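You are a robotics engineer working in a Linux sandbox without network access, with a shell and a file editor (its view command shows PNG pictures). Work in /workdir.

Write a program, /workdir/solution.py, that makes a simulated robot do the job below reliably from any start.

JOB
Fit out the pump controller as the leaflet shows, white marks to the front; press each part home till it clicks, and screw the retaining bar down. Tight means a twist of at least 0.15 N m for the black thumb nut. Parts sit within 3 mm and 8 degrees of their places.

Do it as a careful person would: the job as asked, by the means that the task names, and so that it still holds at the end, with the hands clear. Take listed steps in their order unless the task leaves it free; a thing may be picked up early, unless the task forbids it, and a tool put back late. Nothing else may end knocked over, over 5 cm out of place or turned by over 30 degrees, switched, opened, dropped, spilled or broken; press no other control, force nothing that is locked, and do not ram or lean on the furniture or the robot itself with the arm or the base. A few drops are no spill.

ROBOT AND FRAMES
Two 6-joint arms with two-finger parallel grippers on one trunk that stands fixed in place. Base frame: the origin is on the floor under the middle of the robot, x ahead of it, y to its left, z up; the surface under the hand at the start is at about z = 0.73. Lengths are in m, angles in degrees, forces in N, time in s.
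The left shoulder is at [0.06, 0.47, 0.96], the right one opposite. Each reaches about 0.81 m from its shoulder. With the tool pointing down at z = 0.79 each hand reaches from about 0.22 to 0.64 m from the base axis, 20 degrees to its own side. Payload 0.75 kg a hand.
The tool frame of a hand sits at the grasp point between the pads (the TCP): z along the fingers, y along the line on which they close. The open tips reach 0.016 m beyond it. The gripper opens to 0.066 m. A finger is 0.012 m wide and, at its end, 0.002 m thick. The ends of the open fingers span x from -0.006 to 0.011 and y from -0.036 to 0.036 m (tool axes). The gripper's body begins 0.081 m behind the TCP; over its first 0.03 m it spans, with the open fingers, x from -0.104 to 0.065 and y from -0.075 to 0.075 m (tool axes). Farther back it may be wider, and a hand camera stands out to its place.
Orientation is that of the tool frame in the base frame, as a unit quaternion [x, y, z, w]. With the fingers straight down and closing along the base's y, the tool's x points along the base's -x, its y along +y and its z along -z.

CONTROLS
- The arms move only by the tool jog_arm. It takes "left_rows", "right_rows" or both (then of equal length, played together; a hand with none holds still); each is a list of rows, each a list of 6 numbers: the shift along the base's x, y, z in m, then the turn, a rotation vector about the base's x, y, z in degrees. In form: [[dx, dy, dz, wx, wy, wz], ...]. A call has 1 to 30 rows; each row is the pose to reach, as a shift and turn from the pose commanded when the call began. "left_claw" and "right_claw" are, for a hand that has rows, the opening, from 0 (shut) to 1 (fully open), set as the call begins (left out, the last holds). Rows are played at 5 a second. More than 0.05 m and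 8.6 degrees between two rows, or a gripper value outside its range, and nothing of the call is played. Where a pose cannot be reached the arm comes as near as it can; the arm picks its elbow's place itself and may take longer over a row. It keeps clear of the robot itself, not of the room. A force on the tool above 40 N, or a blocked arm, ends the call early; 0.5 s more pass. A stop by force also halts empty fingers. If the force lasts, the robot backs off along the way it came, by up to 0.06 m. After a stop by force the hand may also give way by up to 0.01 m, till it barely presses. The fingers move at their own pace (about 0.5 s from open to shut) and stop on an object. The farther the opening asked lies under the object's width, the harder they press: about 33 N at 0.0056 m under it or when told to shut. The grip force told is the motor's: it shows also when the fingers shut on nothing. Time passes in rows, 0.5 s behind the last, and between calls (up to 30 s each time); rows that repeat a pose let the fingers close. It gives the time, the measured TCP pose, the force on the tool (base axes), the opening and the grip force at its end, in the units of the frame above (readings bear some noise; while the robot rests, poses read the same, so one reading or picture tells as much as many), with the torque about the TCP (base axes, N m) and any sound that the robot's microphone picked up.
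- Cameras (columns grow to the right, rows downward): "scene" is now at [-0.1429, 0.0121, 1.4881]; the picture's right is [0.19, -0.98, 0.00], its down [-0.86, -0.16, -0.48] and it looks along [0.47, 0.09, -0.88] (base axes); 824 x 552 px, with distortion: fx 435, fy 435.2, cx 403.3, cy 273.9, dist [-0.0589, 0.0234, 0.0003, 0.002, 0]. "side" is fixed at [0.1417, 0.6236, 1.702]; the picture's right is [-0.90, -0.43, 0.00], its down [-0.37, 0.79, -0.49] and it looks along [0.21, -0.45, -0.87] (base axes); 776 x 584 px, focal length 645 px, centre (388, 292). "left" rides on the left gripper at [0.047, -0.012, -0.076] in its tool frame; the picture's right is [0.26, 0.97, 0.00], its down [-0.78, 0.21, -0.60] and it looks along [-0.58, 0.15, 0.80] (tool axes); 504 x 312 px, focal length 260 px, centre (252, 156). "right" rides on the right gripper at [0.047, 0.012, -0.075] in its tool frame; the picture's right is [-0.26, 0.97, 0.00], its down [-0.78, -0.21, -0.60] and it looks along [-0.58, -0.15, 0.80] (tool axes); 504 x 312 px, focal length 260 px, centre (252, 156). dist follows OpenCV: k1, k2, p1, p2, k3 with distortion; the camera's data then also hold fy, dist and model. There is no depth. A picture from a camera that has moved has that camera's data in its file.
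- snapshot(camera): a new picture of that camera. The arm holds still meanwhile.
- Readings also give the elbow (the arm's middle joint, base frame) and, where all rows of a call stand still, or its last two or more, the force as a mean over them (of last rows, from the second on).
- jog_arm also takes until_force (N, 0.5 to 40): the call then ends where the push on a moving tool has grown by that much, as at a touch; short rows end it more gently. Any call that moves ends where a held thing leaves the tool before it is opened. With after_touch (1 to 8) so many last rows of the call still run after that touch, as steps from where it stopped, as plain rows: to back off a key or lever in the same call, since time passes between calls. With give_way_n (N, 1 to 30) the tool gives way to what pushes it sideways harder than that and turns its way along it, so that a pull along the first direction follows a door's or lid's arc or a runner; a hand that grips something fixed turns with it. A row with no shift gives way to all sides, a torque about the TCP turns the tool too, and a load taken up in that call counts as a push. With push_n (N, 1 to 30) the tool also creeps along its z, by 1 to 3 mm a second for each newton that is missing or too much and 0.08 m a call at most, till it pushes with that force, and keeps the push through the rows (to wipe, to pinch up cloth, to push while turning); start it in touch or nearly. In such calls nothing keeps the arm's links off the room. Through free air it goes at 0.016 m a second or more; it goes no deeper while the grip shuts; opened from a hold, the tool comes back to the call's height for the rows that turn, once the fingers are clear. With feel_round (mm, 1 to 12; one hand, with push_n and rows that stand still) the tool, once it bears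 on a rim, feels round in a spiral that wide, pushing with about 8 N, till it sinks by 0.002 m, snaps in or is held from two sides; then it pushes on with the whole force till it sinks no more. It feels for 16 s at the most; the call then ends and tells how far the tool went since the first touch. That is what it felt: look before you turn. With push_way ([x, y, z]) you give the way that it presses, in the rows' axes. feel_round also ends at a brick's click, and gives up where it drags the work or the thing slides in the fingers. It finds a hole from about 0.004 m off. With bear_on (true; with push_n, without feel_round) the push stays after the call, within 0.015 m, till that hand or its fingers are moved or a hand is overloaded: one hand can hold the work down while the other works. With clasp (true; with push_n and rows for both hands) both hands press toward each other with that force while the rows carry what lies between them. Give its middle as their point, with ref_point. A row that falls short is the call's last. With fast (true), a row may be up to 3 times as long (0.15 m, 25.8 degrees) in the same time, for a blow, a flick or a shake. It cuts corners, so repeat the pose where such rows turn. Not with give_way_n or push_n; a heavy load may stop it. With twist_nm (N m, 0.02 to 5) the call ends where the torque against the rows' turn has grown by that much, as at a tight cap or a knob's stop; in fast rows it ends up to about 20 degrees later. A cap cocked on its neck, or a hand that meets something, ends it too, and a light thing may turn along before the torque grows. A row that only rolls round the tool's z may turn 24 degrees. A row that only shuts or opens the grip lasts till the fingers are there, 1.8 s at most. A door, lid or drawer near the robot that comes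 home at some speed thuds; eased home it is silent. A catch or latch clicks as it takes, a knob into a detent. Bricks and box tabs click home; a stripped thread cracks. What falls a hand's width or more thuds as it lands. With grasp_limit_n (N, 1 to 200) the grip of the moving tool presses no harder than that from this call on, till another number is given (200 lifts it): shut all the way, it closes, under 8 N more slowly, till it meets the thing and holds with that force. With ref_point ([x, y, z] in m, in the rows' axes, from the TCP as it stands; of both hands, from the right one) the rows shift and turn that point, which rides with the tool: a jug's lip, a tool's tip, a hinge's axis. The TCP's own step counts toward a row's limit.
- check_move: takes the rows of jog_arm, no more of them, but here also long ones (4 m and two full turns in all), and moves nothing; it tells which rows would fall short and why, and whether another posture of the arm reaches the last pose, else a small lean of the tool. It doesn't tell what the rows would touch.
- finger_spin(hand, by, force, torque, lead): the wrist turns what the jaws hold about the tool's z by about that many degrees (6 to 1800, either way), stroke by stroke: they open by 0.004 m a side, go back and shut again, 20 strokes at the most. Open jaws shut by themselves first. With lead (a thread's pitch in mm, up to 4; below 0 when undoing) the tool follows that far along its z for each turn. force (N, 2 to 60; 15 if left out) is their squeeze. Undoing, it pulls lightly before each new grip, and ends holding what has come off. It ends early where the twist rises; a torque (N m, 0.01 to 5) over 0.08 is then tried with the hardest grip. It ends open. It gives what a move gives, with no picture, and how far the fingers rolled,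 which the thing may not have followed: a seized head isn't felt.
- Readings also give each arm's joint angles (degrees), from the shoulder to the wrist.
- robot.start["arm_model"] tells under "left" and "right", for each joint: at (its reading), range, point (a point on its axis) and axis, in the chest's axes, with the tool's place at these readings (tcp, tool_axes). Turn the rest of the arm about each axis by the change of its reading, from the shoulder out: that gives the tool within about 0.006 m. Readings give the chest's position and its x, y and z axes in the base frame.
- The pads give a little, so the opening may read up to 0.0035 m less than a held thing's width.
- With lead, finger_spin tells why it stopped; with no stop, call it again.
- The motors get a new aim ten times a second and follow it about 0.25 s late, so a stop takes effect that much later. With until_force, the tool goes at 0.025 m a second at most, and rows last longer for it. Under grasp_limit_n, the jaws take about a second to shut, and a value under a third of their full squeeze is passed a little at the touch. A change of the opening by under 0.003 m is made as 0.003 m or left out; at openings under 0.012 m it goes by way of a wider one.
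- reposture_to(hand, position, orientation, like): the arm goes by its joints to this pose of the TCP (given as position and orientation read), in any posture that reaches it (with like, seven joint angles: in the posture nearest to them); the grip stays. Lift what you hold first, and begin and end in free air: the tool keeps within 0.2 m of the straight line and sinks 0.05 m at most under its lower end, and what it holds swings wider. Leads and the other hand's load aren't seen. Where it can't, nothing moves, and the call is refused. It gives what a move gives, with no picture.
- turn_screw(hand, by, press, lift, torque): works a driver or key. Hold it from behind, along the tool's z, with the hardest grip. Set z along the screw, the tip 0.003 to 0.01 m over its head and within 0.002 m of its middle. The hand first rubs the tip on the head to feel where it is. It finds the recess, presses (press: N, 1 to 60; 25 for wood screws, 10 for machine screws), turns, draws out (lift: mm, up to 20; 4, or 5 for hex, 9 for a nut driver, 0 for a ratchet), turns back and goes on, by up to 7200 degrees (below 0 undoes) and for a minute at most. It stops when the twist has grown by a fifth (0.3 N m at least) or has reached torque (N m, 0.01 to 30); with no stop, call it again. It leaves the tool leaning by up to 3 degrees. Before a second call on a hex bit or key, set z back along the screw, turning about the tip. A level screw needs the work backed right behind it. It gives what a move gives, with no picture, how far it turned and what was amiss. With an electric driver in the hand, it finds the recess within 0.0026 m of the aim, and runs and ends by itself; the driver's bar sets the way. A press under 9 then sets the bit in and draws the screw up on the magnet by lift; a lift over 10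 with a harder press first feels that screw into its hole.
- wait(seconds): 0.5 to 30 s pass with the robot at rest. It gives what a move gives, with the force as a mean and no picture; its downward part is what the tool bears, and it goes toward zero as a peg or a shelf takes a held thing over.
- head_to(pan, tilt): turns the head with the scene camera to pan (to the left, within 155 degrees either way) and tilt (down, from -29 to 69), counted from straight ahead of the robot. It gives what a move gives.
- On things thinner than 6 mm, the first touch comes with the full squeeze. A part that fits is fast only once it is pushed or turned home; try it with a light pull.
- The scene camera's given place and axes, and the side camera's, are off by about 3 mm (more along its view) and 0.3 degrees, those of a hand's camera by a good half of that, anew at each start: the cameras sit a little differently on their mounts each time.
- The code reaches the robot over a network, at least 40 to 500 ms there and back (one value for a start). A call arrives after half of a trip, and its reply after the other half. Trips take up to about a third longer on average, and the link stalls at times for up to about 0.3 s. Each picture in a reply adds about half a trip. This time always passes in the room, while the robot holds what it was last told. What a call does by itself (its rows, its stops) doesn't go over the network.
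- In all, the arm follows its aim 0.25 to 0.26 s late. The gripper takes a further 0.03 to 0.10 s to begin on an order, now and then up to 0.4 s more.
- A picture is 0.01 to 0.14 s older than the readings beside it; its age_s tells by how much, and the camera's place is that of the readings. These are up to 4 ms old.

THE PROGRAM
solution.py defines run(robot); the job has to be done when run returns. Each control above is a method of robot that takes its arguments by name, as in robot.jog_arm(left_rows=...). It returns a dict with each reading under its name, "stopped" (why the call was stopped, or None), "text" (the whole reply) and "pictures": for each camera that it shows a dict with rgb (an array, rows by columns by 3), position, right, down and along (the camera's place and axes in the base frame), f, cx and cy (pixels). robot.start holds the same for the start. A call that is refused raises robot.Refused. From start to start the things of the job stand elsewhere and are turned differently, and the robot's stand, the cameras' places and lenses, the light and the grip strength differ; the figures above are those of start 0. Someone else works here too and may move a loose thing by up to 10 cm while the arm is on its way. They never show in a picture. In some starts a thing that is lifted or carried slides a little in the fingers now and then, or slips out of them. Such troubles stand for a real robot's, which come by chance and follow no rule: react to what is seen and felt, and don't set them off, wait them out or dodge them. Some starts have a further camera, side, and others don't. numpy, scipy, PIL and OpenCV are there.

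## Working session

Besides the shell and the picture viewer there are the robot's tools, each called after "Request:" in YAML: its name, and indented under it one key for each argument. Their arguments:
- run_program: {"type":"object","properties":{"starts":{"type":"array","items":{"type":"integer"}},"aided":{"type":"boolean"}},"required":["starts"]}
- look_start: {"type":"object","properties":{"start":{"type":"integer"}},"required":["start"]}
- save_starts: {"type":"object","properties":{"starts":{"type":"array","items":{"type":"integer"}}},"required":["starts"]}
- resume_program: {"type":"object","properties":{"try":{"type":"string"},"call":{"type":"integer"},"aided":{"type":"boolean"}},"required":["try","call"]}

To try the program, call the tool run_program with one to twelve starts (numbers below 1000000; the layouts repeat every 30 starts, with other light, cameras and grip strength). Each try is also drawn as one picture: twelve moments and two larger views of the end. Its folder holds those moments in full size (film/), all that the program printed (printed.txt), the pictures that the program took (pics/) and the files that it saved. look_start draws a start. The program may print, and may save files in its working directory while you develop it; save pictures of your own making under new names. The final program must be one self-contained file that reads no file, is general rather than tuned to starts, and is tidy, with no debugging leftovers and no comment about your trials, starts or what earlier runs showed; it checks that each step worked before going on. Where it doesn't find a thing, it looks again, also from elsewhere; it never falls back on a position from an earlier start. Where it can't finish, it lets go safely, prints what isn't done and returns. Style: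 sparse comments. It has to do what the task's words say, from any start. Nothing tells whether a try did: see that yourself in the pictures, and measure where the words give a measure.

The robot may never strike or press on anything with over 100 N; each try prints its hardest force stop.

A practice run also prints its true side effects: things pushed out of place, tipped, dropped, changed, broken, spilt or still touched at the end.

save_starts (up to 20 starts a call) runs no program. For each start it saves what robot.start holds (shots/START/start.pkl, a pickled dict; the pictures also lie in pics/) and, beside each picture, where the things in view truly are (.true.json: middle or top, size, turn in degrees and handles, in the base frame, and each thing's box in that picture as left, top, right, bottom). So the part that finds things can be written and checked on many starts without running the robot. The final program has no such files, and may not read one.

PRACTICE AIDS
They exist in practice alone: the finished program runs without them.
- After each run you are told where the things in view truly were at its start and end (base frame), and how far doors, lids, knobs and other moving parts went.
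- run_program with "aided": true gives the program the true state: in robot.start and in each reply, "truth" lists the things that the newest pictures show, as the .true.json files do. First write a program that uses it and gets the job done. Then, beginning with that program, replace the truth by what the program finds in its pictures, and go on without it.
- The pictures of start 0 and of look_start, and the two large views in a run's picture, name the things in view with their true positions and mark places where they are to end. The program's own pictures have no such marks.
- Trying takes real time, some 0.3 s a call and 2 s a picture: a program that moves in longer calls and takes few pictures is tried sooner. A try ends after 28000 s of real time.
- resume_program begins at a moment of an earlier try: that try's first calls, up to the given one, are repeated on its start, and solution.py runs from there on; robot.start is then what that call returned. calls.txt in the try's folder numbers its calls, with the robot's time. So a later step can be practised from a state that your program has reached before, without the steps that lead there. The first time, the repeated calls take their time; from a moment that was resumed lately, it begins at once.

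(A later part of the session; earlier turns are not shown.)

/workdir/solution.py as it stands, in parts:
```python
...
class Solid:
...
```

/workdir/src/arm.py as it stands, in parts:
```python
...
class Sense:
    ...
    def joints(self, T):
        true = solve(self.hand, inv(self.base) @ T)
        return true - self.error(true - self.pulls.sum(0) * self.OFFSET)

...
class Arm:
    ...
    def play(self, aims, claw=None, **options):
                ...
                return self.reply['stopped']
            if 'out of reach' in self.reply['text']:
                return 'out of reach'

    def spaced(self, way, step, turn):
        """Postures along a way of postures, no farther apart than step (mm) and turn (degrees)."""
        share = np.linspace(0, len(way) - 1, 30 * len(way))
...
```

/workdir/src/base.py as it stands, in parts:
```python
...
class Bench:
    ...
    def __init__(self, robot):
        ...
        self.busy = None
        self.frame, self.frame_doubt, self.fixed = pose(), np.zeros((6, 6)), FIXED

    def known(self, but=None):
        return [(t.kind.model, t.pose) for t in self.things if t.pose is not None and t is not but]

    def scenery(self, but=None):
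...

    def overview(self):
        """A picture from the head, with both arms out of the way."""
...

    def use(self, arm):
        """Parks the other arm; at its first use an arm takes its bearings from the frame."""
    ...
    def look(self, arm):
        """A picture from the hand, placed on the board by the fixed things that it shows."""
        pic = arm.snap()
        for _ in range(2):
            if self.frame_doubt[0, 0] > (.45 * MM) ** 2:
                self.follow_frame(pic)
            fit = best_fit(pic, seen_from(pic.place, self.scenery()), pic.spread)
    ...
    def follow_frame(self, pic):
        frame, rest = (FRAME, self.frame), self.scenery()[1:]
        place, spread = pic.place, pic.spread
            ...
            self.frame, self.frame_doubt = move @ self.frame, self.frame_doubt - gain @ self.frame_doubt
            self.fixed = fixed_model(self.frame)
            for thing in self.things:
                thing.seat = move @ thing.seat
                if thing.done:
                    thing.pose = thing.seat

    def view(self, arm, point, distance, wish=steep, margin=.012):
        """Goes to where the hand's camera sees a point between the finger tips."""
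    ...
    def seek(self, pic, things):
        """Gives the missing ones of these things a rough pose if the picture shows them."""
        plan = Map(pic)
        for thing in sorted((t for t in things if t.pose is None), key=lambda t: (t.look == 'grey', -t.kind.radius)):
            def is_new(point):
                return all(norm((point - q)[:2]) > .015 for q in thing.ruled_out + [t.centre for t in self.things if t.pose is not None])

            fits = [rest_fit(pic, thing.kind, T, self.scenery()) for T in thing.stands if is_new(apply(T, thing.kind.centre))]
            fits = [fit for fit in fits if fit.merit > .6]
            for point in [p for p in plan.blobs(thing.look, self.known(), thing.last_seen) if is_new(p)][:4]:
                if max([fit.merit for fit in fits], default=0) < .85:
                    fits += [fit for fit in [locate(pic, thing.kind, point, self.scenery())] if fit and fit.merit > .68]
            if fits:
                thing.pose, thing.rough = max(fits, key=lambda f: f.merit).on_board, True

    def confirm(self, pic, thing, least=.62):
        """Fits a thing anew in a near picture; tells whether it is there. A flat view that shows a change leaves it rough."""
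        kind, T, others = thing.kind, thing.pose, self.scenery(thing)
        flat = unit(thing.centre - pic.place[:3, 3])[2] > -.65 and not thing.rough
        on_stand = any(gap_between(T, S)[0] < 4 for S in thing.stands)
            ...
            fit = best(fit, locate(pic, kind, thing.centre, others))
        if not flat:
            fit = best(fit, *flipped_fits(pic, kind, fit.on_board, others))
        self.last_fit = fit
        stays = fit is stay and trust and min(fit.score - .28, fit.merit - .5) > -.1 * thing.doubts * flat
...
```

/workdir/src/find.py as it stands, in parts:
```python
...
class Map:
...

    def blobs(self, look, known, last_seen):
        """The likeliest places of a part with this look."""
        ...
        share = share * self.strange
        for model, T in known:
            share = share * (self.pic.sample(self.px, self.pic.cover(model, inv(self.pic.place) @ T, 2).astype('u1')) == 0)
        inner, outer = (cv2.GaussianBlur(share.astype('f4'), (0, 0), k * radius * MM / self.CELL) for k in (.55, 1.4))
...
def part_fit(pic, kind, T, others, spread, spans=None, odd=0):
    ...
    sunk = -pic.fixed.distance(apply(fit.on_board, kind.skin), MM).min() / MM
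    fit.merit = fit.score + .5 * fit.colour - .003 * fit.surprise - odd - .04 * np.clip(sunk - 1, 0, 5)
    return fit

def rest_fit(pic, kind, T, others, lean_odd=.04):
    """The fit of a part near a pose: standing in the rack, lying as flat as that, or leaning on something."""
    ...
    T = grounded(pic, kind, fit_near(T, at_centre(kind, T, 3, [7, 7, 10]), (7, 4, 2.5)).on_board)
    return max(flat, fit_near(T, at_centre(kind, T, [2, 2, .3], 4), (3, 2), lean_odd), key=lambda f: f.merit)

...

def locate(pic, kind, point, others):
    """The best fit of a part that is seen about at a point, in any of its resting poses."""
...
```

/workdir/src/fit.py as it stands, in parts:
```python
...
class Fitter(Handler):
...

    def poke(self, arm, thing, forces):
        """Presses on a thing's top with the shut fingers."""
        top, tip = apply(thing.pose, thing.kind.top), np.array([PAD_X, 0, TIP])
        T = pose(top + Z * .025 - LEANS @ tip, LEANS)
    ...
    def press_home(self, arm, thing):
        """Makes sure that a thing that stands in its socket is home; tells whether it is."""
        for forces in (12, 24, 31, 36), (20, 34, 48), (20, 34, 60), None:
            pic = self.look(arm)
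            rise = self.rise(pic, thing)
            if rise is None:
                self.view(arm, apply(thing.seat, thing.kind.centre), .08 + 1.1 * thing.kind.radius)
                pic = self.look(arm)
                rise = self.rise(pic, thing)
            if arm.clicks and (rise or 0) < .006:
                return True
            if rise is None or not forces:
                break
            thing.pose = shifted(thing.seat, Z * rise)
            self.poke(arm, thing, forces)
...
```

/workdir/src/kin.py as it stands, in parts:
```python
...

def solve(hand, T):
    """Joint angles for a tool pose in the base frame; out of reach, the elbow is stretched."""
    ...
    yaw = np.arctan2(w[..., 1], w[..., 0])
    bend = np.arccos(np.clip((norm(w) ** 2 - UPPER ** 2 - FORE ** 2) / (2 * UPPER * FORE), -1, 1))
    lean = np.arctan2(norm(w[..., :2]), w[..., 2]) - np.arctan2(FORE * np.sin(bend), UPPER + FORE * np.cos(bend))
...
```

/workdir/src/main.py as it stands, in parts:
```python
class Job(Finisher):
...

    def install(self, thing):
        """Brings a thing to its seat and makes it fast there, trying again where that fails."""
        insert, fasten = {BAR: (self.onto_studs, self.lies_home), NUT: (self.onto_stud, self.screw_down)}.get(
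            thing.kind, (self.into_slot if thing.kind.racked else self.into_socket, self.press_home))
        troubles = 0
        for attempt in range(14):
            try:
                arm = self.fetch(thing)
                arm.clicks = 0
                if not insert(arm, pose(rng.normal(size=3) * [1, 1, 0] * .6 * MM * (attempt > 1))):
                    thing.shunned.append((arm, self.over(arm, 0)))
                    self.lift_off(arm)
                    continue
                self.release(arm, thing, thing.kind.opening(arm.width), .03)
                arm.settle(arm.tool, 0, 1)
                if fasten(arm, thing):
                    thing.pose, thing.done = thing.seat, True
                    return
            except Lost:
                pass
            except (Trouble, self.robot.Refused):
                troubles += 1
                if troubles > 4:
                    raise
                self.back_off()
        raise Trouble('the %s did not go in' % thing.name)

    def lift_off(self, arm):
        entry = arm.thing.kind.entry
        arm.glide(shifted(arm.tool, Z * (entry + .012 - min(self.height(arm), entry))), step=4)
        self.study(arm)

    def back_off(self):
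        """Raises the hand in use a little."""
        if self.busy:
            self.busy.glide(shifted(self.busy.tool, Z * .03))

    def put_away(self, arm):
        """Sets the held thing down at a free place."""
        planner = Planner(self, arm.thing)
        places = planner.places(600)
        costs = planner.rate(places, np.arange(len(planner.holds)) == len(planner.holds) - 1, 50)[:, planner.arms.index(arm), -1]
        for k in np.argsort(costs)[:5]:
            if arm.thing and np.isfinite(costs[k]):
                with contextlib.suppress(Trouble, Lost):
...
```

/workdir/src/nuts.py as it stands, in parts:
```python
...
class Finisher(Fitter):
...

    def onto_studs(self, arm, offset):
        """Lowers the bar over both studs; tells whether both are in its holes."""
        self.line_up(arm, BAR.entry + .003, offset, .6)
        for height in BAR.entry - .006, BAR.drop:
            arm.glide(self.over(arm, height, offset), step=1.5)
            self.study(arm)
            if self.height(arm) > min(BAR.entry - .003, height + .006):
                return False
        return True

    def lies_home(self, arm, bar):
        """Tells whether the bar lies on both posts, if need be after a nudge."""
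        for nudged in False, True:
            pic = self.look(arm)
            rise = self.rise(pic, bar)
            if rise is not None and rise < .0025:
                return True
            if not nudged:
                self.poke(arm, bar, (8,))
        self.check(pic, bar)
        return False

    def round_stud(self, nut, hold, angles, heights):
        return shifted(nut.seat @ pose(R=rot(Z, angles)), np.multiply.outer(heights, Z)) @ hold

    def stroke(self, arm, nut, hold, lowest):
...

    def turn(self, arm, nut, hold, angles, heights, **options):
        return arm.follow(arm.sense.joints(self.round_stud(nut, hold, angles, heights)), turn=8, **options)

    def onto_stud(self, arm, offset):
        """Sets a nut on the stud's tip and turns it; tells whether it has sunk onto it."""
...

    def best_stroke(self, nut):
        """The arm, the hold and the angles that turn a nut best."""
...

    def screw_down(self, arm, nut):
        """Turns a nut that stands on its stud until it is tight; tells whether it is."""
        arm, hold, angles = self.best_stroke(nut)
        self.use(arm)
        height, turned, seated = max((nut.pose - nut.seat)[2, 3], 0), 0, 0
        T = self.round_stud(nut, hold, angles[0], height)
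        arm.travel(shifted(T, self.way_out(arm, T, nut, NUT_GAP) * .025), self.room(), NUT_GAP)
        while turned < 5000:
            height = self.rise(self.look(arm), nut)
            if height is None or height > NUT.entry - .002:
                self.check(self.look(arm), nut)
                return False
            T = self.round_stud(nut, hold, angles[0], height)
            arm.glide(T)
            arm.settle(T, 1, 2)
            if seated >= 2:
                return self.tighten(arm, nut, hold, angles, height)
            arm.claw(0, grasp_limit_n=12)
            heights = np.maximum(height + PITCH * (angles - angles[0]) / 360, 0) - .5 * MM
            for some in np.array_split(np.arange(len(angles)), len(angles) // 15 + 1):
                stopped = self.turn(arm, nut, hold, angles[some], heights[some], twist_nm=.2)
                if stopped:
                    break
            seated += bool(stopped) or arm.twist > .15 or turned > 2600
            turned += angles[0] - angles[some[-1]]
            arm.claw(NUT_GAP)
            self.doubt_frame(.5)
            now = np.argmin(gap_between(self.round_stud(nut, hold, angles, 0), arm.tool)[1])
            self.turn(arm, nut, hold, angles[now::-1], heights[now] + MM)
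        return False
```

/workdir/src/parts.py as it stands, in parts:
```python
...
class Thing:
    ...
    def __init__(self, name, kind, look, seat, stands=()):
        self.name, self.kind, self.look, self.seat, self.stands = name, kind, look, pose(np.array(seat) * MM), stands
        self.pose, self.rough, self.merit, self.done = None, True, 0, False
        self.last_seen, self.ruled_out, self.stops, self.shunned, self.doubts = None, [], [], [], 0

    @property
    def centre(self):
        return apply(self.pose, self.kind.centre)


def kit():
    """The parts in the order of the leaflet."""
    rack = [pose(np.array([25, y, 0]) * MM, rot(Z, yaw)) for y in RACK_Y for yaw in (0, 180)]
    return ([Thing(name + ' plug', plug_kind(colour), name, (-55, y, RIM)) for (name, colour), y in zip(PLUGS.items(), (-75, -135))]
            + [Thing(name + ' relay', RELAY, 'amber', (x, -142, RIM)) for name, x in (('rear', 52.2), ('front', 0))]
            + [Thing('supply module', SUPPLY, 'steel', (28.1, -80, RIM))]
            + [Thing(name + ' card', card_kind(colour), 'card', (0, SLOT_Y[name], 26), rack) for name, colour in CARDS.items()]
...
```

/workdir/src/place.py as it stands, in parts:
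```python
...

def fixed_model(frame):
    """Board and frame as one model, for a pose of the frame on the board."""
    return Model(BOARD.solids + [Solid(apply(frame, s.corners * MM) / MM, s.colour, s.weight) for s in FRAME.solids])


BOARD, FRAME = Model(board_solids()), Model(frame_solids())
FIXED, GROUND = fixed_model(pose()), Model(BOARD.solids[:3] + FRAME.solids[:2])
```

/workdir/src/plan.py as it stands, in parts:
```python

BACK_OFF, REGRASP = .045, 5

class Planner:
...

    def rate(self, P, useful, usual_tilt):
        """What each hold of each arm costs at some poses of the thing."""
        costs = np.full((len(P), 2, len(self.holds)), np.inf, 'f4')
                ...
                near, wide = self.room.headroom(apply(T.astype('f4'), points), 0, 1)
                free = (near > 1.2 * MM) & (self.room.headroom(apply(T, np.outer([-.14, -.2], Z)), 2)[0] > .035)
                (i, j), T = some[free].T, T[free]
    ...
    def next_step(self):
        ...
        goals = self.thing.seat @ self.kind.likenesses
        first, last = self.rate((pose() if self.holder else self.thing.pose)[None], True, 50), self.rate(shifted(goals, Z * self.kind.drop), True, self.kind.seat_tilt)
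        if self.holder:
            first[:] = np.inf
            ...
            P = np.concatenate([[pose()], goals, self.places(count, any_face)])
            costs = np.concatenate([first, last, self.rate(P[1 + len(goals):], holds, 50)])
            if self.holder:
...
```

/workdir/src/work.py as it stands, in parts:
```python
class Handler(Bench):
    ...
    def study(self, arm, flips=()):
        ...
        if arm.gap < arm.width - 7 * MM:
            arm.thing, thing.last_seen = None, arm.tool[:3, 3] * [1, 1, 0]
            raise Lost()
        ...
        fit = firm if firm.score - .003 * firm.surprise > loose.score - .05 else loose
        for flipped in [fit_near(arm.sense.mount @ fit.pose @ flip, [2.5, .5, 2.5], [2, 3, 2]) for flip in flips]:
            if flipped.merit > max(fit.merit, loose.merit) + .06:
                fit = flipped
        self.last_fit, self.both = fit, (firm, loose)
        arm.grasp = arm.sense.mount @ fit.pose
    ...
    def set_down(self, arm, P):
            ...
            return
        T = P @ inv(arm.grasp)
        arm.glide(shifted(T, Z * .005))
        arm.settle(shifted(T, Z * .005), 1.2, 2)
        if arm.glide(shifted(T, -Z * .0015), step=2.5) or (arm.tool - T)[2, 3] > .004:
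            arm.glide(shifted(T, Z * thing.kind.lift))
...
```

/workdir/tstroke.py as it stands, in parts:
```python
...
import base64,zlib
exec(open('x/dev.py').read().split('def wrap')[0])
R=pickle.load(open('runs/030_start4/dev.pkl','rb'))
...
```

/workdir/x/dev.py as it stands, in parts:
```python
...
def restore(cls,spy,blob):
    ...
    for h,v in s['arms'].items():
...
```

```bash
cd /workdir && cp -r src old/src_032 && cat > t.py <<'EOF'
from ed import *
# kinematics: aims never fully stretched
sub('src/kin.py','def solve(hand, T):','def solve(hand, T, least_bend=0):')
sub('src/kin.py','(2 * UPPER * FORE), -1, 1))','(2 * UPPER * FORE), -1, np.cos(least_bend * DEG)))')
sub('src/place.py',"""def fixed_model(frame):
    \"\"\"Board and frame as one model, for a pose of the frame on the board.\"\"\"
    return Model(BOARD.solids + [Solid(apply(frame, s.corners * MM) / MM, s.colour, s.weight) for s in FRAME.solids])


BOARD, FRAME = Model(board_solids()), Model(frame_solids())
FIXED, GROUND = fixed_model(pose()), Model(BOARD.solids[:3] + FRAME.solids[:2])
""","""def moved(model, T, trust=1.):
    return [Solid(apply(T, s.corners * MM) / MM, s.colour, s.weight * trust) for s in model.solids]


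BOARD, FRAME = Model(board_solids()), Model(frame_solids())
FIXED, GROUND = Model(BOARD.solids + FRAME.solids), Model(BOARD.solids[:3] + FRAME.solids[:2])
""")
sub('src/arm.py','true = solve(self.hand, inv(self.base) @ T)\n        return true -','true = solve(self.hand, inv(self.base) @ T, 12)\n        return true -')
sub('src/arm.py',"""            if 'out of reach' in self.reply['text']:
                return 'out of reach'
""","""            if 'out of reach' in self.reply['text']:
                with contextlib.suppress(self.robot.Refused):
                    self.reposture(self.aim_for(self.q, 0))
                return 'out of reach'
""")
# things
sub('src/parts.py',"""        self.pose, self.rough, self.merit, self.done = None, True, 0, False
        self.last_seen, self.ruled_out, self.stops, self.shunned, self.doubts = None, [], [], [], 0
""","""        self.pose, self.rough, self.merit, self.votes = None, True, 0, 0
        self.last_seen, self.ruled_out, self.stops, self.shunned, self.doubts = None, [], [], [], 0
        self.placed = self.caught = self.done = False
""")
sub('src/parts.py',"""        return apply(self.pose, self.kind.centre)
""","""        return apply(self.pose, self.kind.centre)

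    def right_way(self, fits):
        \"\"\"Of a fit and its flipped ones, the one that the pictures so far speak for.\"\"\"
        votes = self.votes + np.array([fit.merit for fit in fits])
        best = votes.argmax()
        self.votes = np.maximum(votes - votes[best], -.6)[np.arange(len(fits)) ^ best]
        return fits[best]
""")
sub('src/find.py','def rest_fit(pic, kind, T, others, lean_odd=.04):','def rest_fit(pic, kind, T, others):')
sub('src/find.py','(3, 2), lean_odd)','(3, 2), .04)')
sub('src/find.py','np.clip(sunk - 1, 0, 5)','np.clip(sunk - 1, 0, 8)')
# bench
sub('src/base.py',"""        self.frame, self.frame_doubt, self.fixed = pose(), np.zeros((6, 6)), FIXED

    def known(self, but=None):
        return [(t.kind.model, t.pose) for t in self.things if t.pose is not None and t is not but]
""","""        self.frame, self.frame_doubt, self.assembly, self.fixed = pose(), np.zeros((6, 6)), FRAME, FIXED

    def rebuild(self):
        \"\"\"Models the frame with the parts that are home in it, by itself and with the board.\"\"\"
        self.assembly = Model(FRAME.solids + [s for t in self.things if t.done for s in moved(t.kind.model, inv(self.frame) @ t.seat, .5)])
        self.fixed = Model(BOARD.solids + moved(self.assembly, self.frame))

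    def known(self, but=None):
        return [(t.kind.model, t.pose) for t in self.things if t.pose is not None and not t.done and t is not but]
""")
swap('src/base.py','    def overview(self):','    def use(self, arm):','''    def overview(self, frame_doubt=0):
        """A picture from the head, with both arms out of the way; it also finds a frame that may be so many mm off."""
        self.use(None)
        pic = Picture(self.robot.snapshot(camera='scene')['pictures']['scene'])
        pic.place = self.base @ pic.told
        pic.spread = carried(pic.place, doubt(4, .4))
        pic.hidden = pic.cover(BODY, inv(pic.place) @ shifted(self.base, [-.013, 0, -.013]), 0)
        if frame_doubt:
            self.doubt_frame(frame_doubt)
            self.follow_frame(pic)
            self.doubt_frame(1.5)
        fit = best_fit(pic, seen_from(pic.place, self.scenery()), pic.spread)
        pic.place, pic.spread, pic.fixed = inv(fit.pose), doubt(.5, .1), self.fixed
        pic.cast = colour_cast(pic, self.scenery())
        return pic

''')
sub('src/base.py',"""        pic = arm.snap()
        for _ in range(2):
            if self.frame_doubt""","""        for _ in range(2):
            pic = arm.snap()
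            if self.frame_doubt""")
sub('src/base.py','frame, rest = (FRAME, self.frame), self.scenery()[1:]','frame, rest = (self.assembly, self.frame), self.scenery()[1:]')
sub('src/base.py',"""            self.fixed = fixed_model(self.frame)
            for thing in self.things:
                thing.seat = move @ thing.seat
                if thing.done:
                    thing.pose = thing.seat
""","""            for thing in self.things:
                thing.seat = move @ thing.seat
                if thing.placed:
                    thing.pose = move @ thing.pose
            self.rebuild()
""")
swap('src/base.py','        plan = Map(pic)','    def confirm(','''        plan = Map(pic)
        for thing in sorted((t for t in things if t.pose is None), key=lambda t: (t.look == 'grey', -t.kind.radius)):
            others = [t for t in self.things if t.pose is not None]

            def is_new(point):
                return all(norm((point - q)[:2]) > .015 for q in thing.ruled_out + [t.centre for t in others])

            fits = [rest_fit(pic, thing.kind, T, self.scenery()) for T in thing.stands if is_new(apply(T, thing.kind.centre))]
            fits = [fit for fit in fits if fit.merit > .6]
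            for point in [p for p in plan.blobs(thing.look, others, thing.last_seen) if is_new(p)][:4]:
                if max([fit.merit for fit in fits], default=0) < .85:
                    fit = locate(pic, thing.kind, point, self.scenery())
                    fits += [fit] if fit and fit.merit > .68 and is_new(apply(fit.on_board, thing.kind.centre)) else []
            if fits:
                thing.pose, thing.rough, thing.votes = max(fits, key=lambda f: f.merit).on_board, True, 0

''')
sub('src/find.py',"""    def blobs(self, look, known, last_seen):""","""    def blobs(self, look, others, last_seen):""")
sub('src/find.py',"""        for model, T in known:
            share = share * (self.pic.sample(self.px, self.pic.cover(model, inv(self.pic.place) @ T, 2).astype('u1')) == 0)""",
"""        for other in others:
            share = share * (self.pic.sample(self.px, self.pic.cover(other.kind.model, inv(self.pic.place) @ other.pose, 2).astype('u1')) == 0)""")
sub('src/base.py',"""        if not flat:
            fit = best(fit, *flipped_fits(pic, kind, fit.on_board, others))
""","""        if max(gap_between(T, fit.on_board)) > 20:
            thing.votes = 0
        if not flat:
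            fit = thing.right_way([fit] + flipped_fits(pic, kind, fit.on_board, others))
""")
sub('src/work.py',"""        for flipped in [fit_near(arm.sense.mount @ fit.pose @ flip, [2.5, .5, 2.5], [2, 3, 2]) for flip in flips]:
            if flipped.merit > max(fit.merit, loose.merit) + .06:
                fit = flipped
""","""        if flips:
            fit.merit = max(fit.merit, loose.merit) + .03
            fit = thing.right_way([fit] + [fit_near(arm.sense.mount @ fit.pose @ flip, [2.5, .5, 2.5], [2, 3, 2]) for flip in flips])
""")
# held things may be let fall a little
sub('src/plan.py','BACK_OFF, REGRASP = .045, 5','BACK_OFF, FALL, REGRASP = .045, .006, 5')
sub('src/plan.py','def rate(self, P, useful, usual_tilt):\n        """What each hold of each arm costs at some poses of the thing."""','def rate(self, P, useful, usual_tilt, fall=0):\n        """What each hold of each arm costs at some poses of the thing; the present hold may let it fall a little."""')
sub('src/plan.py',"""                free = (near > 1.2 * MM) &""","""                near = np.where(some[:, 1] < len(self.kind.holds[0]), near, np.maximum(near, np.minimum(near + fall, 1.3 * MM)))
                free = (near > 1.2 * MM) &""")
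sub('src/plan.py',"self.rate(P[1 + len(goals):], holds, 50)])","self.rate(P[1 + len(goals):], holds, 50, FALL)])")
sub('src/plan.py',"""True, 50), self.rate(shifted(goals, Z * self.kind.drop), True, self.kind.seat_tilt)""","""True, 50)
        last = self.rate(shifted(goals, Z * self.kind.drop), True, self.kind.seat_tilt, self.kind.drop / 2)""")
sub('src/plan.py',"first, last = self.rate(","first = self.rate(")
sub('src/work.py',"""        T = P @ inv(arm.grasp)
        arm.glide(shifted(T, Z * .005))""","""        T = P @ inv(arm.grasp)
        headroom = self.room().headroom(apply(T, hand_points(thing.kind.opening(arm.width), *EDGES)), 0)[0]
        T = shifted(T, Z * np.clip(MM - headroom, 0, FALL))
        arm.glide(shifted(T, Z * .005))""")
sub('src/work.py',"""            arm.thing, thing.last_seen = None, arm.tool[:3, 3] * [1, 1, 0]""","""            arm.thing, thing.last_seen = None, arm.tool[:3, 3] * [1, 1, 0]""")
# fitting
swap('src/fit.py','    def poke(self','        top, tip =','''    def standing(self, arm, thing):
        """How far a placed thing stands proud of its seat, seen from where the hand is or else from near by; None if it is not there."""
        for distance in (0,) * (arm is self.busy) + (.08, .12):
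            if distance:
                self.use(arm)
                self.view(arm, apply(thing.seat, thing.kind.centre), distance + thing.kind.radius)
            pic = self.look(arm)
            rise = self.rise(pic, thing)
            if rise is not None:
                thing.pose = shifted(thing.seat, Z * rise)
                return rise
        if not pic.placed or thing.caught:
            raise Trouble('the %s cannot be seen in its place' % thing.name)
        self.check(pic, thing)

    def poke(self, arm, thing, forces):
        """Presses on a thing's top with the shut fingers."""
''')
swap('src/fit.py','        for forces in (12, 24, 31, 36)',None,'''        for forces in (12, 24, 31, 36), (20, 34, 48), (20, 34, 60), None:
            rise = self.standing(arm, thing)
            if rise is None or not forces or (arm.clicks and rise < .006):
                return rise is not None and rise < (.006 if arm.clicks else .0012)
            self.poke(arm, thing, forces)
''')
swap('src/nuts.py','    def onto_studs(','    def round_stud(','''    def onto_studs(self, arm, offset):
        """Lowers the bar or a nut, feeling for the studs' tips if need be; tells whether they are in the holes."""
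        kind = arm.thing.kind
        self.line_up(arm, kind.entry + .003, offset, .7)
        arm.glide(self.over(arm, kind.entry - .003, offset), step=1.5)
        self.doubt_frame(1)
        if self.height(arm) > kind.entry - .0015:
            arm.feel(3, 6)
            self.doubt_frame(2)
        for height in sorted({kind.entry - .008, kind.drop}, reverse=True):
            arm.glide(self.over(arm, height), step=1.5)
            self.study(arm)
            if self.height(arm) > min(kind.entry - .003, height + .006):
                return False
        return True

    def lies_home(self, arm, bar):
        """Tells whether the bar lies on its posts, if need be after a nudge."""
        rise = self.standing(arm, bar)
        if rise is not None and rise > .005:
            self.poke(arm, bar, (8,))
            rise = self.standing(arm, bar)
        return rise is not None and rise < .007

''')
swap('src/nuts.py','    def turn(self, arm','    def best_stroke(','''    def turn(self, arm, nut, hold, angles, heights, **options):
        return arm.follow(arm.sense.joints(self.round_stud(nut, hold, angles, heights)), **options)

''')
swap('src/nuts.py','    def screw_down(',None,'''    def screw_down(self, arm, nut):
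        """Turns a nut that stands on its stud until it is tight; tells whether it is."""
        arm, hold, angles = self.best_stroke(nut)
        self.use(arm)
        height, turned, stops, early_stops = max((nut.pose - nut.seat)[2, 3], 0), 0, 0, 0
        while turned < 6000 and early_stops < 8:
            T = self.round_stud(nut, hold, angles[0], height)
            if gap_between(arm.tool, T)[0] > 8 or not turned:
                arm.travel(shifted(T, self.way_out(arm, T, nut, NUT_GAP) * .025), self.room(), NUT_GAP)
            before = arm.q
            height = self.standing(arm, nut)
            if height is None or height > NUT.entry - .002:
                break
            nut.caught |= height < .0033
            if norm(arm.q - before) > 5 * DEG:
                continue
            T = self.round_stud(nut, hold, angles[0], height)
            arm.glide(T)
            arm.settle(T, 1, 2)
            arm.claw(0, grasp_limit_n=200)
            # Strokes get shorter near the seat; once the twist has risen, a slow one must reach a greater twist.
            run = angles[:6 if stops else int(np.clip(30 * height / PITCH, 16, 56))]
            heights = np.maximum(height + PITCH * (run - run[0]) / 360, 0) - (.5 if nut.caught or turned < 900 else 2) * MM
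            stopped = self.turn(arm, nut, hold, run, heights, turn=4 if stops else 8, twist_nm=.22 if stops else .15)
            now = np.argmin(gap_between(self.round_stud(nut, hold, run, 0), arm.tool)[1])
            stops = stops + 1 if 'torque' in (stopped or '') else 0
            turned, early_stops = turned + max(run[0] - run[now], 30), early_stops + (stops and now < 8)
            arm.claw(NUT_GAP)
            self.doubt_frame(2 if stopped else 1)
            self.turn(arm, nut, hold, run[now::-1], heights[now] + MM, turn=8)
            if height < .0018 and (stops > 1 or early_stops > 2):
                self.release(arm, nut, NUT_GAP, BACK_OFF)
                return True
        self.release(arm, nut, NUT_GAP, BACK_OFF)
        if nut.caught:
            raise Trouble('the %s did not get tight' % nut.name)
        return False
''')
swap('src/main.py','    def install(self','    def lift_off(','''    def install(self, thing):
        """Brings a thing to its seat and makes it fast there, trying again where that fails."""
        fasten = {BAR: self.lies_home, NUT: self.screw_down}.get(thing.kind, self.press_home)
        arm, troubles = None, 0
        for attempt in range(16):
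            try:
                arm = arm if thing.placed else self.place(thing, attempt)
                if thing.placed and fasten(arm, thing):
                    thing.pose, thing.done = thing.seat, True
                    return self.rebuild()
                thing.placed = False
            except Lost:
                pass
            except (Trouble, self.robot.Refused):
                troubles += 1
                if troubles > 4:
                    raise
                self.recover()
        raise Trouble('the %s did not go in' % thing.name)

    def place(self, thing, attempt):
        """One try at getting a thing into its socket or slot, or onto its studs; gives the arm."""
        insert = self.onto_studs if thing.kind.drop else self.into_slot if thing.kind.racked else self.into_socket
        arm = self.fetch(thing)
        arm.clicks = 0
        if insert(arm, pose(rng.normal(size=3) * [1, 1, 0] * .6 * MM * (attempt > 1))):
            self.release(arm, thing, thing.kind.opening(arm.width), .03)
            arm.settle(arm.tool, 0, 1)
            thing.placed = True
            return arm
        thing.shunned.append((arm, self.over(arm, 0)))
        self.lift_off(arm)
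        if attempt % 4 == 3:
            thing.votes = 0
            self.put_away(arm)
            self.recover()

''')
swap('src/main.py','    def back_off(self','    def put_away(','''    def back_off(self):
        """Raises the hand in use a little."""
        if self.busy:
            self.busy.glide(shifted(self.busy.tool, Z * .03))

    def recover(self):
        """Gets the arms out of the way and makes sure where the frame stands."""
        self.back_off()
        with contextlib.suppress(Trouble, self.robot.Refused):
            self.overview(15)

''')
sub('src/main.py',"len(planner.holds) - 1, 50)","len(planner.holds) - 1, 50, FALL)")
# dev
sub('x/dev.py',"b.fixed=fixed_model(b.frame)\n    for t,v in zip(b.things,s['things']): vars(t).update(v)\n","\n    for t,v in zip(b.things,s['things']): vars(t).update(v)\n    b.rebuild()\n")
sub('x/dev.py',"wrap(Bench,'overview',lambda b,pic:keep(b,pic))","wrap(Bench,'overview',lambda b,pic,*k:keep(b,pic))")
sub('x/dev.py',"base=b.base,frame=b.frame))","base=b.base,frame=b.frame,done=[t.done for t in b.things]))")
sub('x/dev.py',"wrap(Finisher,'onto_stud',lambda b,r,arm,o:log(' IN',r,tiperr(arm)))\n","")
sub('x/dev.py',"o and log('  turned'","'twist_nm' in o and log('  turned',o['twist_nm'],k[0][0]")
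sub('x/dev.py',"log('  turned',o['twist_nm'],k[0][0],err","log('  turned',o['twist_nm'],k[0][0],err")
sub('x/dev.py',"wrap(Handler,'release',lambda b,r,arm,t,g,d:d<.04 and checkpoint(b,'released'))","wrap(Job,'place',lambda b,r,t,a:t.placed and checkpoint(b,'released'))")
sub('t5.py',"b.fixed=fixed_model(b.frame)\n    for t,v in zip(b.things,s['things']): vars(t).update(v)\n","\n    for t,v in zip(b.things,s['things']): vars(t).update(v)\n    b.rebuild()\n")
sub('pv.py',"p.fixed=fixed_model(d['frame']) if 'frame' in d else FIXED","p.fixed=Model(BOARD.solids+moved(FRAME,d['frame']))")
EOF
python t.py && python build.py x/dev.py x/full.py && grep -n "fixed_model\|onto_stud(" src/*.py x/dev.py; python -m pyflakes solution.py 2>/dev/null | head
```

```text
1993 lines
```

```bash
cd /workdir && cat > t.py <<'EOF'
from ed import *
import re
for f in ('src/place.py','src/base.py','pv.py'):
    s=open(f).read(); s=re.sub(r'\bmoved\(','solids_at(',s); open(f,'w').write(s)
swap('src/parts.py','\n    def right_way(','\n\ndef kit(','')
sub('src/parts.py',"self.pose, self.rough, self.merit, self.votes = None, True, 0, 0","self.pose, self.rough, self.merit, self.votes = None, True, 0, np.zeros(1 + len(kind.flips))")
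sub('src/find.py','def locate(pic,','''def right_way(votes, fits):
    """Of a fit and its flipped ones, the one that this and earlier pictures speak for, with the votes counted from it."""
    votes = votes + [fit.merit for fit in fits]
    best = votes.argmax()
    return fits[best], np.maximum(votes - votes[best], -.6)[np.arange(len(fits)) ^ best]


def locate(pic,''')
sub('src/base.py',"max(fits, key=lambda f: f.merit).on_board, True, 0\n","max(fits, key=lambda f: f.merit).on_board, True, 0 * thing.votes\n")
swap('src/base.py',"        if max(gap_between(T, fit.on_board)) > 20:","        else:\n            return False",'''        unlike = np.max(gap_between(T @ np.array([pose()] + kind.flips), fit.on_board), 0)
        votes = thing.votes[np.arange(len(unlike)) ^ unlike.argmin()] * (unlike.min() < 20)
        if not flat:
            fit, votes = right_way(votes, [fit] + flipped_fits(pic, kind, fit.on_board, others))
        self.last_fit = fit
        stays = fit is stay and trust and min(fit.score - .28, fit.merit - .5) > -.1 * thing.doubts * flat
        if flat and not stays:
            thing.rough, thing.doubts = True, thing.doubts + 1
            if fit.merit > least:
                thing.pose, thing.votes = fit.on_board, votes
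        elif stays or (fit.merit > least and fit.score > .3):
            thing.pose, thing.votes, thing.rough, thing.merit = fit.on_board, votes, False, fit.merit
''')
sub('src/work.py',"""            fit = thing.right_way([fit] + [fit_near(arm.sense.mount @ fit.pose @ flip, [2.5, .5, 2.5], [2, 3, 2]) for flip in flips])
""","""            flipped = [fit_near(arm.sense.mount @ fit.pose @ flip, [2.5, .5, 2.5], [2, 3, 2]) for flip in flips]
            fit, thing.votes = right_way(thing.votes, [fit] + flipped)
""")
sub('src/main.py',"thing.votes = 0\n","thing.votes *= 0\n")
sub('src/fit.py',"""        self.check(pic, thing)

    def poke""","""        thing.placed = False
        self.check(pic, thing)

    def poke""")
sub('src/fit.py',"""            if rise is None or not forces or (arm.clicks and rise < .006):
                return rise is not None and rise < (.006 if arm.clicks else .0012)
""","""            if arm.clicks and (rise or 0) < .006:
                return True
            if rise is None or not forces:
                return rise is not None and rise < .0012
""")
sub('src/main.py',"thing.pose, thing.done = thing.seat, True","thing.pose, thing.placed, thing.done = thing.seat, True, True")
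swap('src/nuts.py','    def screw_down(',None,'''    def take_nut(self, arm, nut, T):
        if max(gap_between(arm.tool, T)) > 15:
            arm.travel(shifted(T, self.way_out(arm, T, nut, NUT_GAP) * .025), self.room(), NUT_GAP)
            seat = nut.seat
            self.look(arm)
            T = nut.seat @ inv(seat) @ T
        arm.glide(T)
        arm.settle(T, 1, 2)
        arm.claw(0, grasp_limit_n=200)

    def screw_down(self, arm, nut):
        """Turns a nut that stands on its stud until it is tight; tells whether it is."""
        arm, hold, angles = self.best_stroke(nut)
        turned = stops = early_stops = 0
        while turned < 6000 and early_stops < 8:
            height = self.standing(arm, nut)
            if height is None or height > NUT.entry - .002:
                break
            nut.caught |= height < .0033
            self.take_nut(arm, nut, self.round_stud(nut, hold, angles[0], height))
            # Strokes get shorter near the seat; once the twist has risen, a slow one must reach a greater twist.
            run = angles[:6 if stops else int(np.clip(30 * height / PITCH, 16, 56))]
            heights = np.maximum(height + PITCH * (run - run[0]) / 360, 0) - (.5 if nut.caught or turned < 900 else 2) * MM
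            stopped = self.turn(arm, nut, hold, run, heights, turn=4 if stops else 8, twist_nm=.22 if stops else .15)
            now = np.argmin(gap_between(self.round_stud(nut, hold, run, 0), arm.tool)[1])
            stops = stops + 1 if 'torque' in (stopped or '') else 0
            turned, early_stops = turned + max(run[0] - run[now], 30), early_stops + (stops and now < 8)
            arm.claw(NUT_GAP)
            self.doubt_frame(2 if stopped else 1)
            if (stops > 1 and height < .0018) or (early_stops > 3 and height < .003):
                self.release(arm, nut, NUT_GAP, BACK_OFF)
                return True
            self.turn(arm, nut, hold, run[now::-1], heights[now] + MM, turn=8)
        self.release(arm, nut, NUT_GAP, BACK_OFF)
        if nut.caught:
            raise Trouble('the %s did not get tight' % nut.name)
        return False
''')
EOF
python t.py && python build.py x/dev.py x/full.py && sed -n '/def confirm/,/def inspect/p' src/base.py; sed -n '/^class Thing/,/^def kit/p' src/parts.py; cat tstroke.py | head -40
```

```text
1999 lines
    def confirm(self, pic, thing, least=.62):
        """Fits a thing anew in a near picture; tells whether it is there. A flat view that shows a change leaves it rough."""
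        kind, T, others = thing.kind, thing.pose, self.scenery(thing)
        flat = unit(thing.centre - pic.place[:3, 3])[2] > -.65 and not thing.rough
        on_stand = any(gap_between(T, S)[0] < 4 for S in thing.stands)
        stay = part_fit(pic, kind, T, others, at_centre(kind, T, [1.5, 1.5, .4], [.7, .7, 3]) + carried(inv(T), pic.spread))
        trust = .15 * (1 + thing.doubts) if flat else .04 * (not thing.rough or on_stand)

        def best(*fits):
            return max(filter(None, fits), key=lambda f: f.merit + trust * (f is stay))

        fit = best(stay, rest_fit(pic, kind, T, others))
        if not on_stand and (thing.rough or fit.merit < thing.merit - .15):
            fit = best(fit, locate(pic, kind, thing.centre, others))
        unlike = np.max(gap_between(T @ np.array([pose()] + kind.flips), fit.on_board), 0)
        votes = thing.votes[np.arange(len(unlike)) ^ unlike.argmin()] * (unlike.min() < 20)
        if not flat:
            fit, votes = right_way(votes, [fit] + flipped_fits(pic, kind, fit.on_board, others))
        self.last_fit = fit
        stays = fit is stay and trust and min(fit.score - .28, fit.merit - .5) > -.1 * thing.doubts * flat
        if flat and not stays:
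            thing.rough, thing.doubts = True, thing.doubts + 1
            if fit.merit > least:
                thing.pose, thing.votes = fit.on_board, votes
        elif stays or (fit.merit > least and fit.score > .3):
            thing.pose, thing.votes, thing.rough, thing.merit = fit.on_board, votes, False, fit.merit
        else:
            return False
        return True

    def inspect(self, thing, least):
class Thing:
    """A part, where it belongs and what is known of where it is."""

    def __init__(self, name, kind, look, seat, stands=()):
        self.name, self.kind, self.look, self.seat, self.stands = name, kind, look, pose(np.array(seat) * MM), stands
        self.pose, self.rough, self.merit, self.votes = None, True, 0, np.zeros(1 + len(kind.flips))
        self.last_seen, self.ruled_out, self.stops, self.shunned, self.doubts = None, [], [], [], 0
        self.placed = self.caught = self.done = False

    @property
    def centre(self):
        return apply(self.pose, self.kind.centre)


def kit():
from devlib import *
import base64,zlib
exec(open('x/dev.py').read().split('def wrap')[0])
R=pickle.load(open('runs/030_start4/dev.pkl','rb'))
class S: start={}; n0=0
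b=restore(Finisher,S,base64.b64encode(zlib.compress(R['points'][648][1])))
nut=b.things[11]
holds = [hold for hold, cost in zip(NUT.holds[0], NUT.holds[2]) if hold[1, 1] > .999 and hold[2, 2] < -.45 and not cost]
h=max(holds,key=lambda h:-h[2,2]); print(h)
angles=np.arange(360,-1,-12.)
for arm in b.arms.values():
    low=b.round_stud(nut,h,angles,0)
    print(arm.hand,arm.slack(low).round(0)); print((arm.clearance(low,b.room(nut),.032)/MM).round(1))
    print((arm.sense.joints(low)[::3]/DEG).round(0))
print(b.base)
print('----')
for t in b.things: print(t.name,t.done,(t.seat[:3,3]/MM).round(1),None if t.pose is None else (t.pose[:3,3]/MM).round(1))
T=b.round_stud(nut,h,0.,0); pts=apply(T,hand_points(.032))
for m,P in b.room(nut).things:
    d=m.distance(apply(inv(P),pts),.02); print(d.min().round(4),(pts[d.argmin()]/MM).round(1))
```

```bash
cd /workdir && cat > t.py <<'EOF'
from t5 import *
R=load('032_start3'); print([(e[0]) for e in R['extra']])
e=R['extra'][0]; b=restore(e[1]); th=b.things[10]; print(b.base[:3,3], err if 0 else '', b.frame[:2,3])
K=Kind(BAR.model.solids,(0,0,4),BAR.faces,[(X,(0,y,4),18,0) for y in (48,64,72,80,88,96)],(4.5,3),spare=.005,seat_tilt=40,entry=.02,drop=.006,flips=())
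H,W,C=K.holds; room=b.room(th); arm=b.arms['left']
print(th.pose)
pts=hand_points(.023,*EDGES)
for roll in 0,5,8:
  print('roll',roll)
  S=shifted(th.seat@pose(R=rot(Y,-roll)),Z*.006)
  for h,c in zip(H,C):
    T=S@h; tilt=np.arccos(-T[2,2])/DEG
    if c>0 or tilt>66 or tilt<29 or T[1,2]>0 or round(tilt)%10>4 and 0: continue
    sl=arm.slack(np.stack([T,shifted(T,-BACK_OFF*T[:3,2]),shifted(T,.03*Z)]))
    if sl.min()<-3: continue
    P=th.pose@h if (th.pose@h)[1,2]<0 else th.pose@pose(R=rot(Z,180))@h
    print('y%3.0f tilt %.0f cam %s'%(apply(h,[PAD_X,0,.01])[1]/MM,tilt,'up' if T[2,0]>0 else 'dn'),sl.round(0),'near %.1f exact %.1f'%(room.headroom(apply(T,pts),0)[0]/MM,arm.clearance(T[None],room,.023)[0]/MM),'| pick near %.1f slack %.0f'%(room.headroom(apply(P,pts),0)[0]/MM,arm.slack(P)),(arm.sense.joints(T)/DEG).round(0))
EOF
python t.py | awk 'NR<8 || /roll/ || (/y 64|y 80|y 96/)' | head -90
```

```text
['plan', 'plan', 'plan', 'plan', 'plan']
[-0.592  0.001 -0.736]  [-0.005  0.001]
[[ 1.     0.001 -0.001 -0.105]
 [-0.001  1.     0.004  0.31 ]
 [ 0.001 -0.004  1.     0.012]
 [ 0.     0.     0.     1.   ]]
roll 0
y 96 tilt 50 cam up [-0.  5.  0.] near 30.7 exact 5.5 | pick near 9.1 slack 20 [-15.  66.  30. -49.  78. -95.]
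y 96 tilt 50 cam dn [-1.  5. -3.] near 30.6 exact 5.6 | pick near 9.0 slack 21 [-15.  66.  28. -49.  78.  84.]
roll 5
y 64 tilt 50 cam up [2. 8. 3.] near -10.9 exact 0.7 | pick near -2.6 slack 20 [-18.  64.  33. -49.  71. -92.]
y 64 tilt 45 cam up [ 1.  8. -1.] near -10.7 exact 0.0 | pick near -2.6 slack 23 [-19.  65.  30. -43.  72. -97.]
y 64 tilt 50 cam dn [2. 8. 3.] near -12.5 exact 1.4 | pick near -2.6 slack 21 [-18.  64.  32. -49.  71.  87.]
y 80 tilt 50 cam up [4. 9. 5.] near 31.7 exact 1.8 | pick near 9.1 slack 20 [-16.  62.  37. -50.  71. -89.]
y 80 tilt 45 cam up [ 4. 10.  5.] near 31.7 exact 1.9 | pick near 9.1 slack 22 [-17.  62.  35. -44.  72. -94.]
y 80 tilt 40 cam up [ 3.  9. -1.] near 31.7 exact 1.9 | pick near 9.2 slack 25 [-19.  63.  31. -38.  74. -99.]
y 80 tilt 50 cam dn [4. 9. 5.] near 31.6 exact 1.8 | pick near 9.1 slack 21 [-17.  62.  36. -50.  71.  90.]
y 80 tilt 45 cam dn [3. 9. 3.] near 31.6 exact 1.9 | pick near 9.1 slack 23 [-18.  63.  33. -44.  72.  85.]
y 96 tilt 50 cam up [ 5. 10.  7.] near 31.8 exact 5.4 | pick near 9.1 slack 20 [-15.  61.  40. -51.  71. -87.]
y 96 tilt 45 cam up [ 5. 11.  7.] near 31.8 exact 5.6 | pick near 9.1 slack 22 [-16.  61.  38. -45.  72. -91.]
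y 96 tilt 40 cam up [ 5. 11.  5.] near 31.9 exact 5.8 | pick near 9.1 slack 24 [-17.  61.  35. -38.  73. -96.]
y 96 tilt 35 cam up [ 4.  9. -1.] near 34.8 exact 5.9 | pick near 9.2 slack 26 [ -19.   62.   31.  -32.   76. -101.]
y 96 tilt 50 cam dn [ 5. 11.  7.] near 31.8 exact 5.5 | pick near 9.0 slack 21 [-15.  61.  39. -50.  71.  92.]
y 96 tilt 45 cam dn [ 5. 11.  7.] near 31.8 exact 5.7 | pick near 9.0 slack 23 [-16.  61.  37. -44.  72.  88.]
y 96 tilt 40 cam dn [ 5. 10.  3.] near 31.8 exact 6.0 | pick near 9.1 slack 25 [-18.  61.  33. -38.  74.  83.]
roll 8
y 64 tilt 50 cam up [ 5. 11.  6.] near -11.7 exact 0.7 | pick near -2.6 slack 20 [-18.  61.  39. -50.  67. -87.]
y 64 tilt 46 cam up [ 5. 11.  6.] near -11.5 exact 0.0 | pick near -2.6 slack 23 [-19.  61.  37. -44.  67. -92.]
y 64 tilt 41 cam up [ 4. 11.  4.] near -11.3 exact -0.7 | pick near -2.6 slack 25 [-20.  62.  34. -37.  69. -97.]
y 64 tilt 50 cam dn [ 5. 11.  6.] near -13.3 exact 0.9 | pick near -2.6 slack 21 [-18.  61.  39. -50.  67.  92.]
y 64 tilt 46 cam dn [ 5. 11.  6.] near -12.9 exact 0.9 | pick near -2.6 slack 24 [-20.  61.  36. -44.  68.  87.]
y 64 tilt 41 cam dn [ 4. 11.  1.] near -12.5 exact 0.6 | pick near -2.6 slack 26 [-21.  62.  32. -37.  70.  82.]
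y 80 tilt 50 cam up [ 6. 12.  8.] near 32.3 exact 1.6 | pick near 9.1 slack 20 [-16.  60.  42. -51.  67. -84.]
y 80 tilt 46 cam up [ 7. 13.  8.] near 32.3 exact 1.7 | pick near 9.1 slack 22 [-18.  59.  41. -45.  67. -89.]
y 80 tilt 41 cam up [ 7. 13.  8.] near 32.3 exact 1.8 | pick near 9.2 slack 25 [-19.  59.  38. -38.  68. -94.]
y 80 tilt 36 cam up [ 6. 12.  4.] near 32.7 exact 1.9 | pick near 9.3 slack 26 [-20.  60.  34. -32.  70. -99.]
y 80 tilt 50 cam dn [ 6. 12.  8.] near 32.2 exact 1.6 | pick near 9.1 slack 21 [-17.  60.  42. -51.  67.  94.]
y 80 tilt 46 cam dn [ 7. 13.  8.] near 32.2 exact 1.7 | pick near 9.1 slack 23 [-18.  59.  40. -44.  68.  89.]
y 80 tilt 41 cam dn [ 6. 13.  7.] near 32.3 exact 1.8 | pick near 9.1 slack 25 [-20.  60.  37. -38.  69.  84.]
y 80 tilt 36 cam dn [ 5. 12.  1.] near 32.6 exact 1.9 | pick near 9.2 slack 27 [-21.  61.  33. -32.  71.  79.]
y 96 tilt 50 cam up [ 7. 13. 10.] near 32.5 exact 5.3 | pick near 9.1 slack 20 [-15.  59.  45. -52.  67. -82.]
y 96 tilt 46 cam up [ 8. 14. 10.] near 32.5 exact 5.5 | pick near 9.1 slack 22 [-16.  58.  44. -45.  67. -87.]
y 96 tilt 41 cam up [ 8. 14. 10.] near 32.6 exact 5.7 | pick near 9.1 slack 24 [-17.  58.  42. -39.  68. -92.]
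y 96 tilt 36 cam up [ 8. 14.  9.] near 35.4 exact 5.4 | pick near 9.2 slack 26 [-19.  58.  39. -33.  70. -97.]
y 96 tilt 31 cam up [ 7. 13.  3.] near 35.2 exact 5.2 | pick near 9.3 slack 28 [ -20.   59.   35.  -27.   72. -102.]
y 96 tilt 50 cam dn [ 8. 13. 10.] near 32.5 exact 5.4 | pick near 9.0 slack 21 [-15.  58.  45. -51.  68.  97.]
y 96 tilt 46 cam dn [ 8. 14. 10.] near 32.5 exact 5.6 | pick near 9.0 slack 23 [-17.  58.  43. -45.  68.  92.]
y 96 tilt 41 cam dn [ 8. 14.  9.] near 32.5 exact 5.4 | pick near 9.1 slack 25 [-18.  58.  40. -39.  68.  87.]
y 96 tilt 36 cam dn [ 8. 14.  7.] near 35.4 exact 5.2 | pick near 9.2 slack 27 [-19.  58.  37. -32.  70.  82.]
y 96 tilt 31 cam dn [ 6. 11.  0.] near 35.2 exact 5.0 | pick near 9.3 slack 28 [-21.  60.  33. -26.  73.  77.]
```

```bash
cd /workdir && python - <<'EOF'
import pickle,glob,numpy as np
s=pickle.load(open(sorted(glob.glob('shots/*/start.pkl'))[0],'rb'))
for h in ('left','right'):
    print(h,[ (j.get('at'),j['range']) for j in (s['arm_model'][h]['joints'] if 'joints' in s['arm_model'][h] else [])] or s['arm_model'][h].keys())
for r in ('032_start3','032_start1'):
    R=pickle.load(open(f'runs/{r}/dev.pkl','rb'))
    for h in ('left','right'):
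        q=np.array([c[2][h+'_joint angles'] for c in R['calls'] if h+'_joint angles' in c[2]]); print(r,h,q.min(0),q.max(0))
    print([(i,c[2]['text'].split('\n')[0:1],[l for l in c[2]['text'].split('\n') if 'reach' in l]) for i,c in enumerate(R['calls']) if 'reach' in c[2].get('text','')][:5])
EOF
```

```text
left dict_keys(['at', 'range', 'point', 'axis', 'slides', 'tcp', 'tool_axes'])
right dict_keys(['at', 'range', 'point', 'axis', 'slides', 'tcp', 'tool_axes'])
032_start3 left [   2.1  -27.5    0.    27.4 -121.    16.8 -166.7] [ 55.5  62.1   0.  114.2  14.2 100.7 101.3]
032_start3 right [ -25.2  -28.2    0.    34.6 -153.3   22.1 -150.3] [ 58.8  61.1   0.  141.5  53.5  96.6 161.1]
[]
032_start1 left [   8.3  -27.5    0.    20.4  -38.3   20.8 -160.3] [ 60.6  60.2   0.  119.9  83.3 106.4 164.1]
032_start1 right [ -26.5  -27.7    0.    54.  -151.4   27.  -145.9] [ 70.4  58.8   0.  149.2  97.5  97.2 146. ]
[]
```

```bash
cd /workdir && python - <<'EOF'
import pickle,glob,numpy as np
for f in sorted(glob.glob('shots/*/start.pkl'))[:2]:
  s=pickle.load(open(f,'rb'))
  for h in ('left','right'):
    print(h,s['arm_model'][h]['range'])
EOF
grep -l "out of reach" runs/03[0-3]*/calls.txt runs/03[0-3]*/log.txt | head; python - <<'EOF'
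import pickle,glob,numpy as np
for r in sorted(glob.glob('/workdir/runs/03[23]*')):
    R=pickle.load(open(f'{r}/dev.pkl','rb'))
    for i,c in enumerate(R['calls']):
        t=c[2].get('text','') or c[2].get('refused','')
        if 'reach' in t or 'refused' in c[2]: print(r[-11:],i,c[0],[l[:160] for l in t.split('\n') if 'reach' in l] or t[:100],[c[2].get(h+'_joint angles') for h in ('left','right') if h+'_rows' in c[1]])
EOF
```

```text
left [[-175.0, 175.0], [-104.0, 70.0], [0.0, 0.0], [2.0, 178.0], [-175.0, 175.0], [-105.0, 126.0], [-175.0, 175.0]]
right [[-175.0, 175.0], [-104.0, 70.0], [0.0, 0.0], [2.0, 178.0], [-175.0, 175.0], [-105.0, 126.0], [-175.0, 175.0]]
left [[-175.0, 175.0], [-104.0, 70.0], [0.0, 0.0], [2.0, 178.0], [-175.0, 175.0], [-105.0, 126.0], [-175.0, 175.0]]
right [[-175.0, 175.0], [-104.0, 70.0], [0.0, 0.0], [2.0, 178.0], [-175.0, 175.0], [-105.0, 126.0], [-175.0, 175.0]]
033_start10 497 jog_arm ['right hand out of reach, approached as far as the arm can: row 1 (row 1: the arm is stretched; short by 0.009 m and 1.0 degrees)'] [[38.8, 64.6, 0.0, 16.7, 28.3, 92.8, -77.7]]
```

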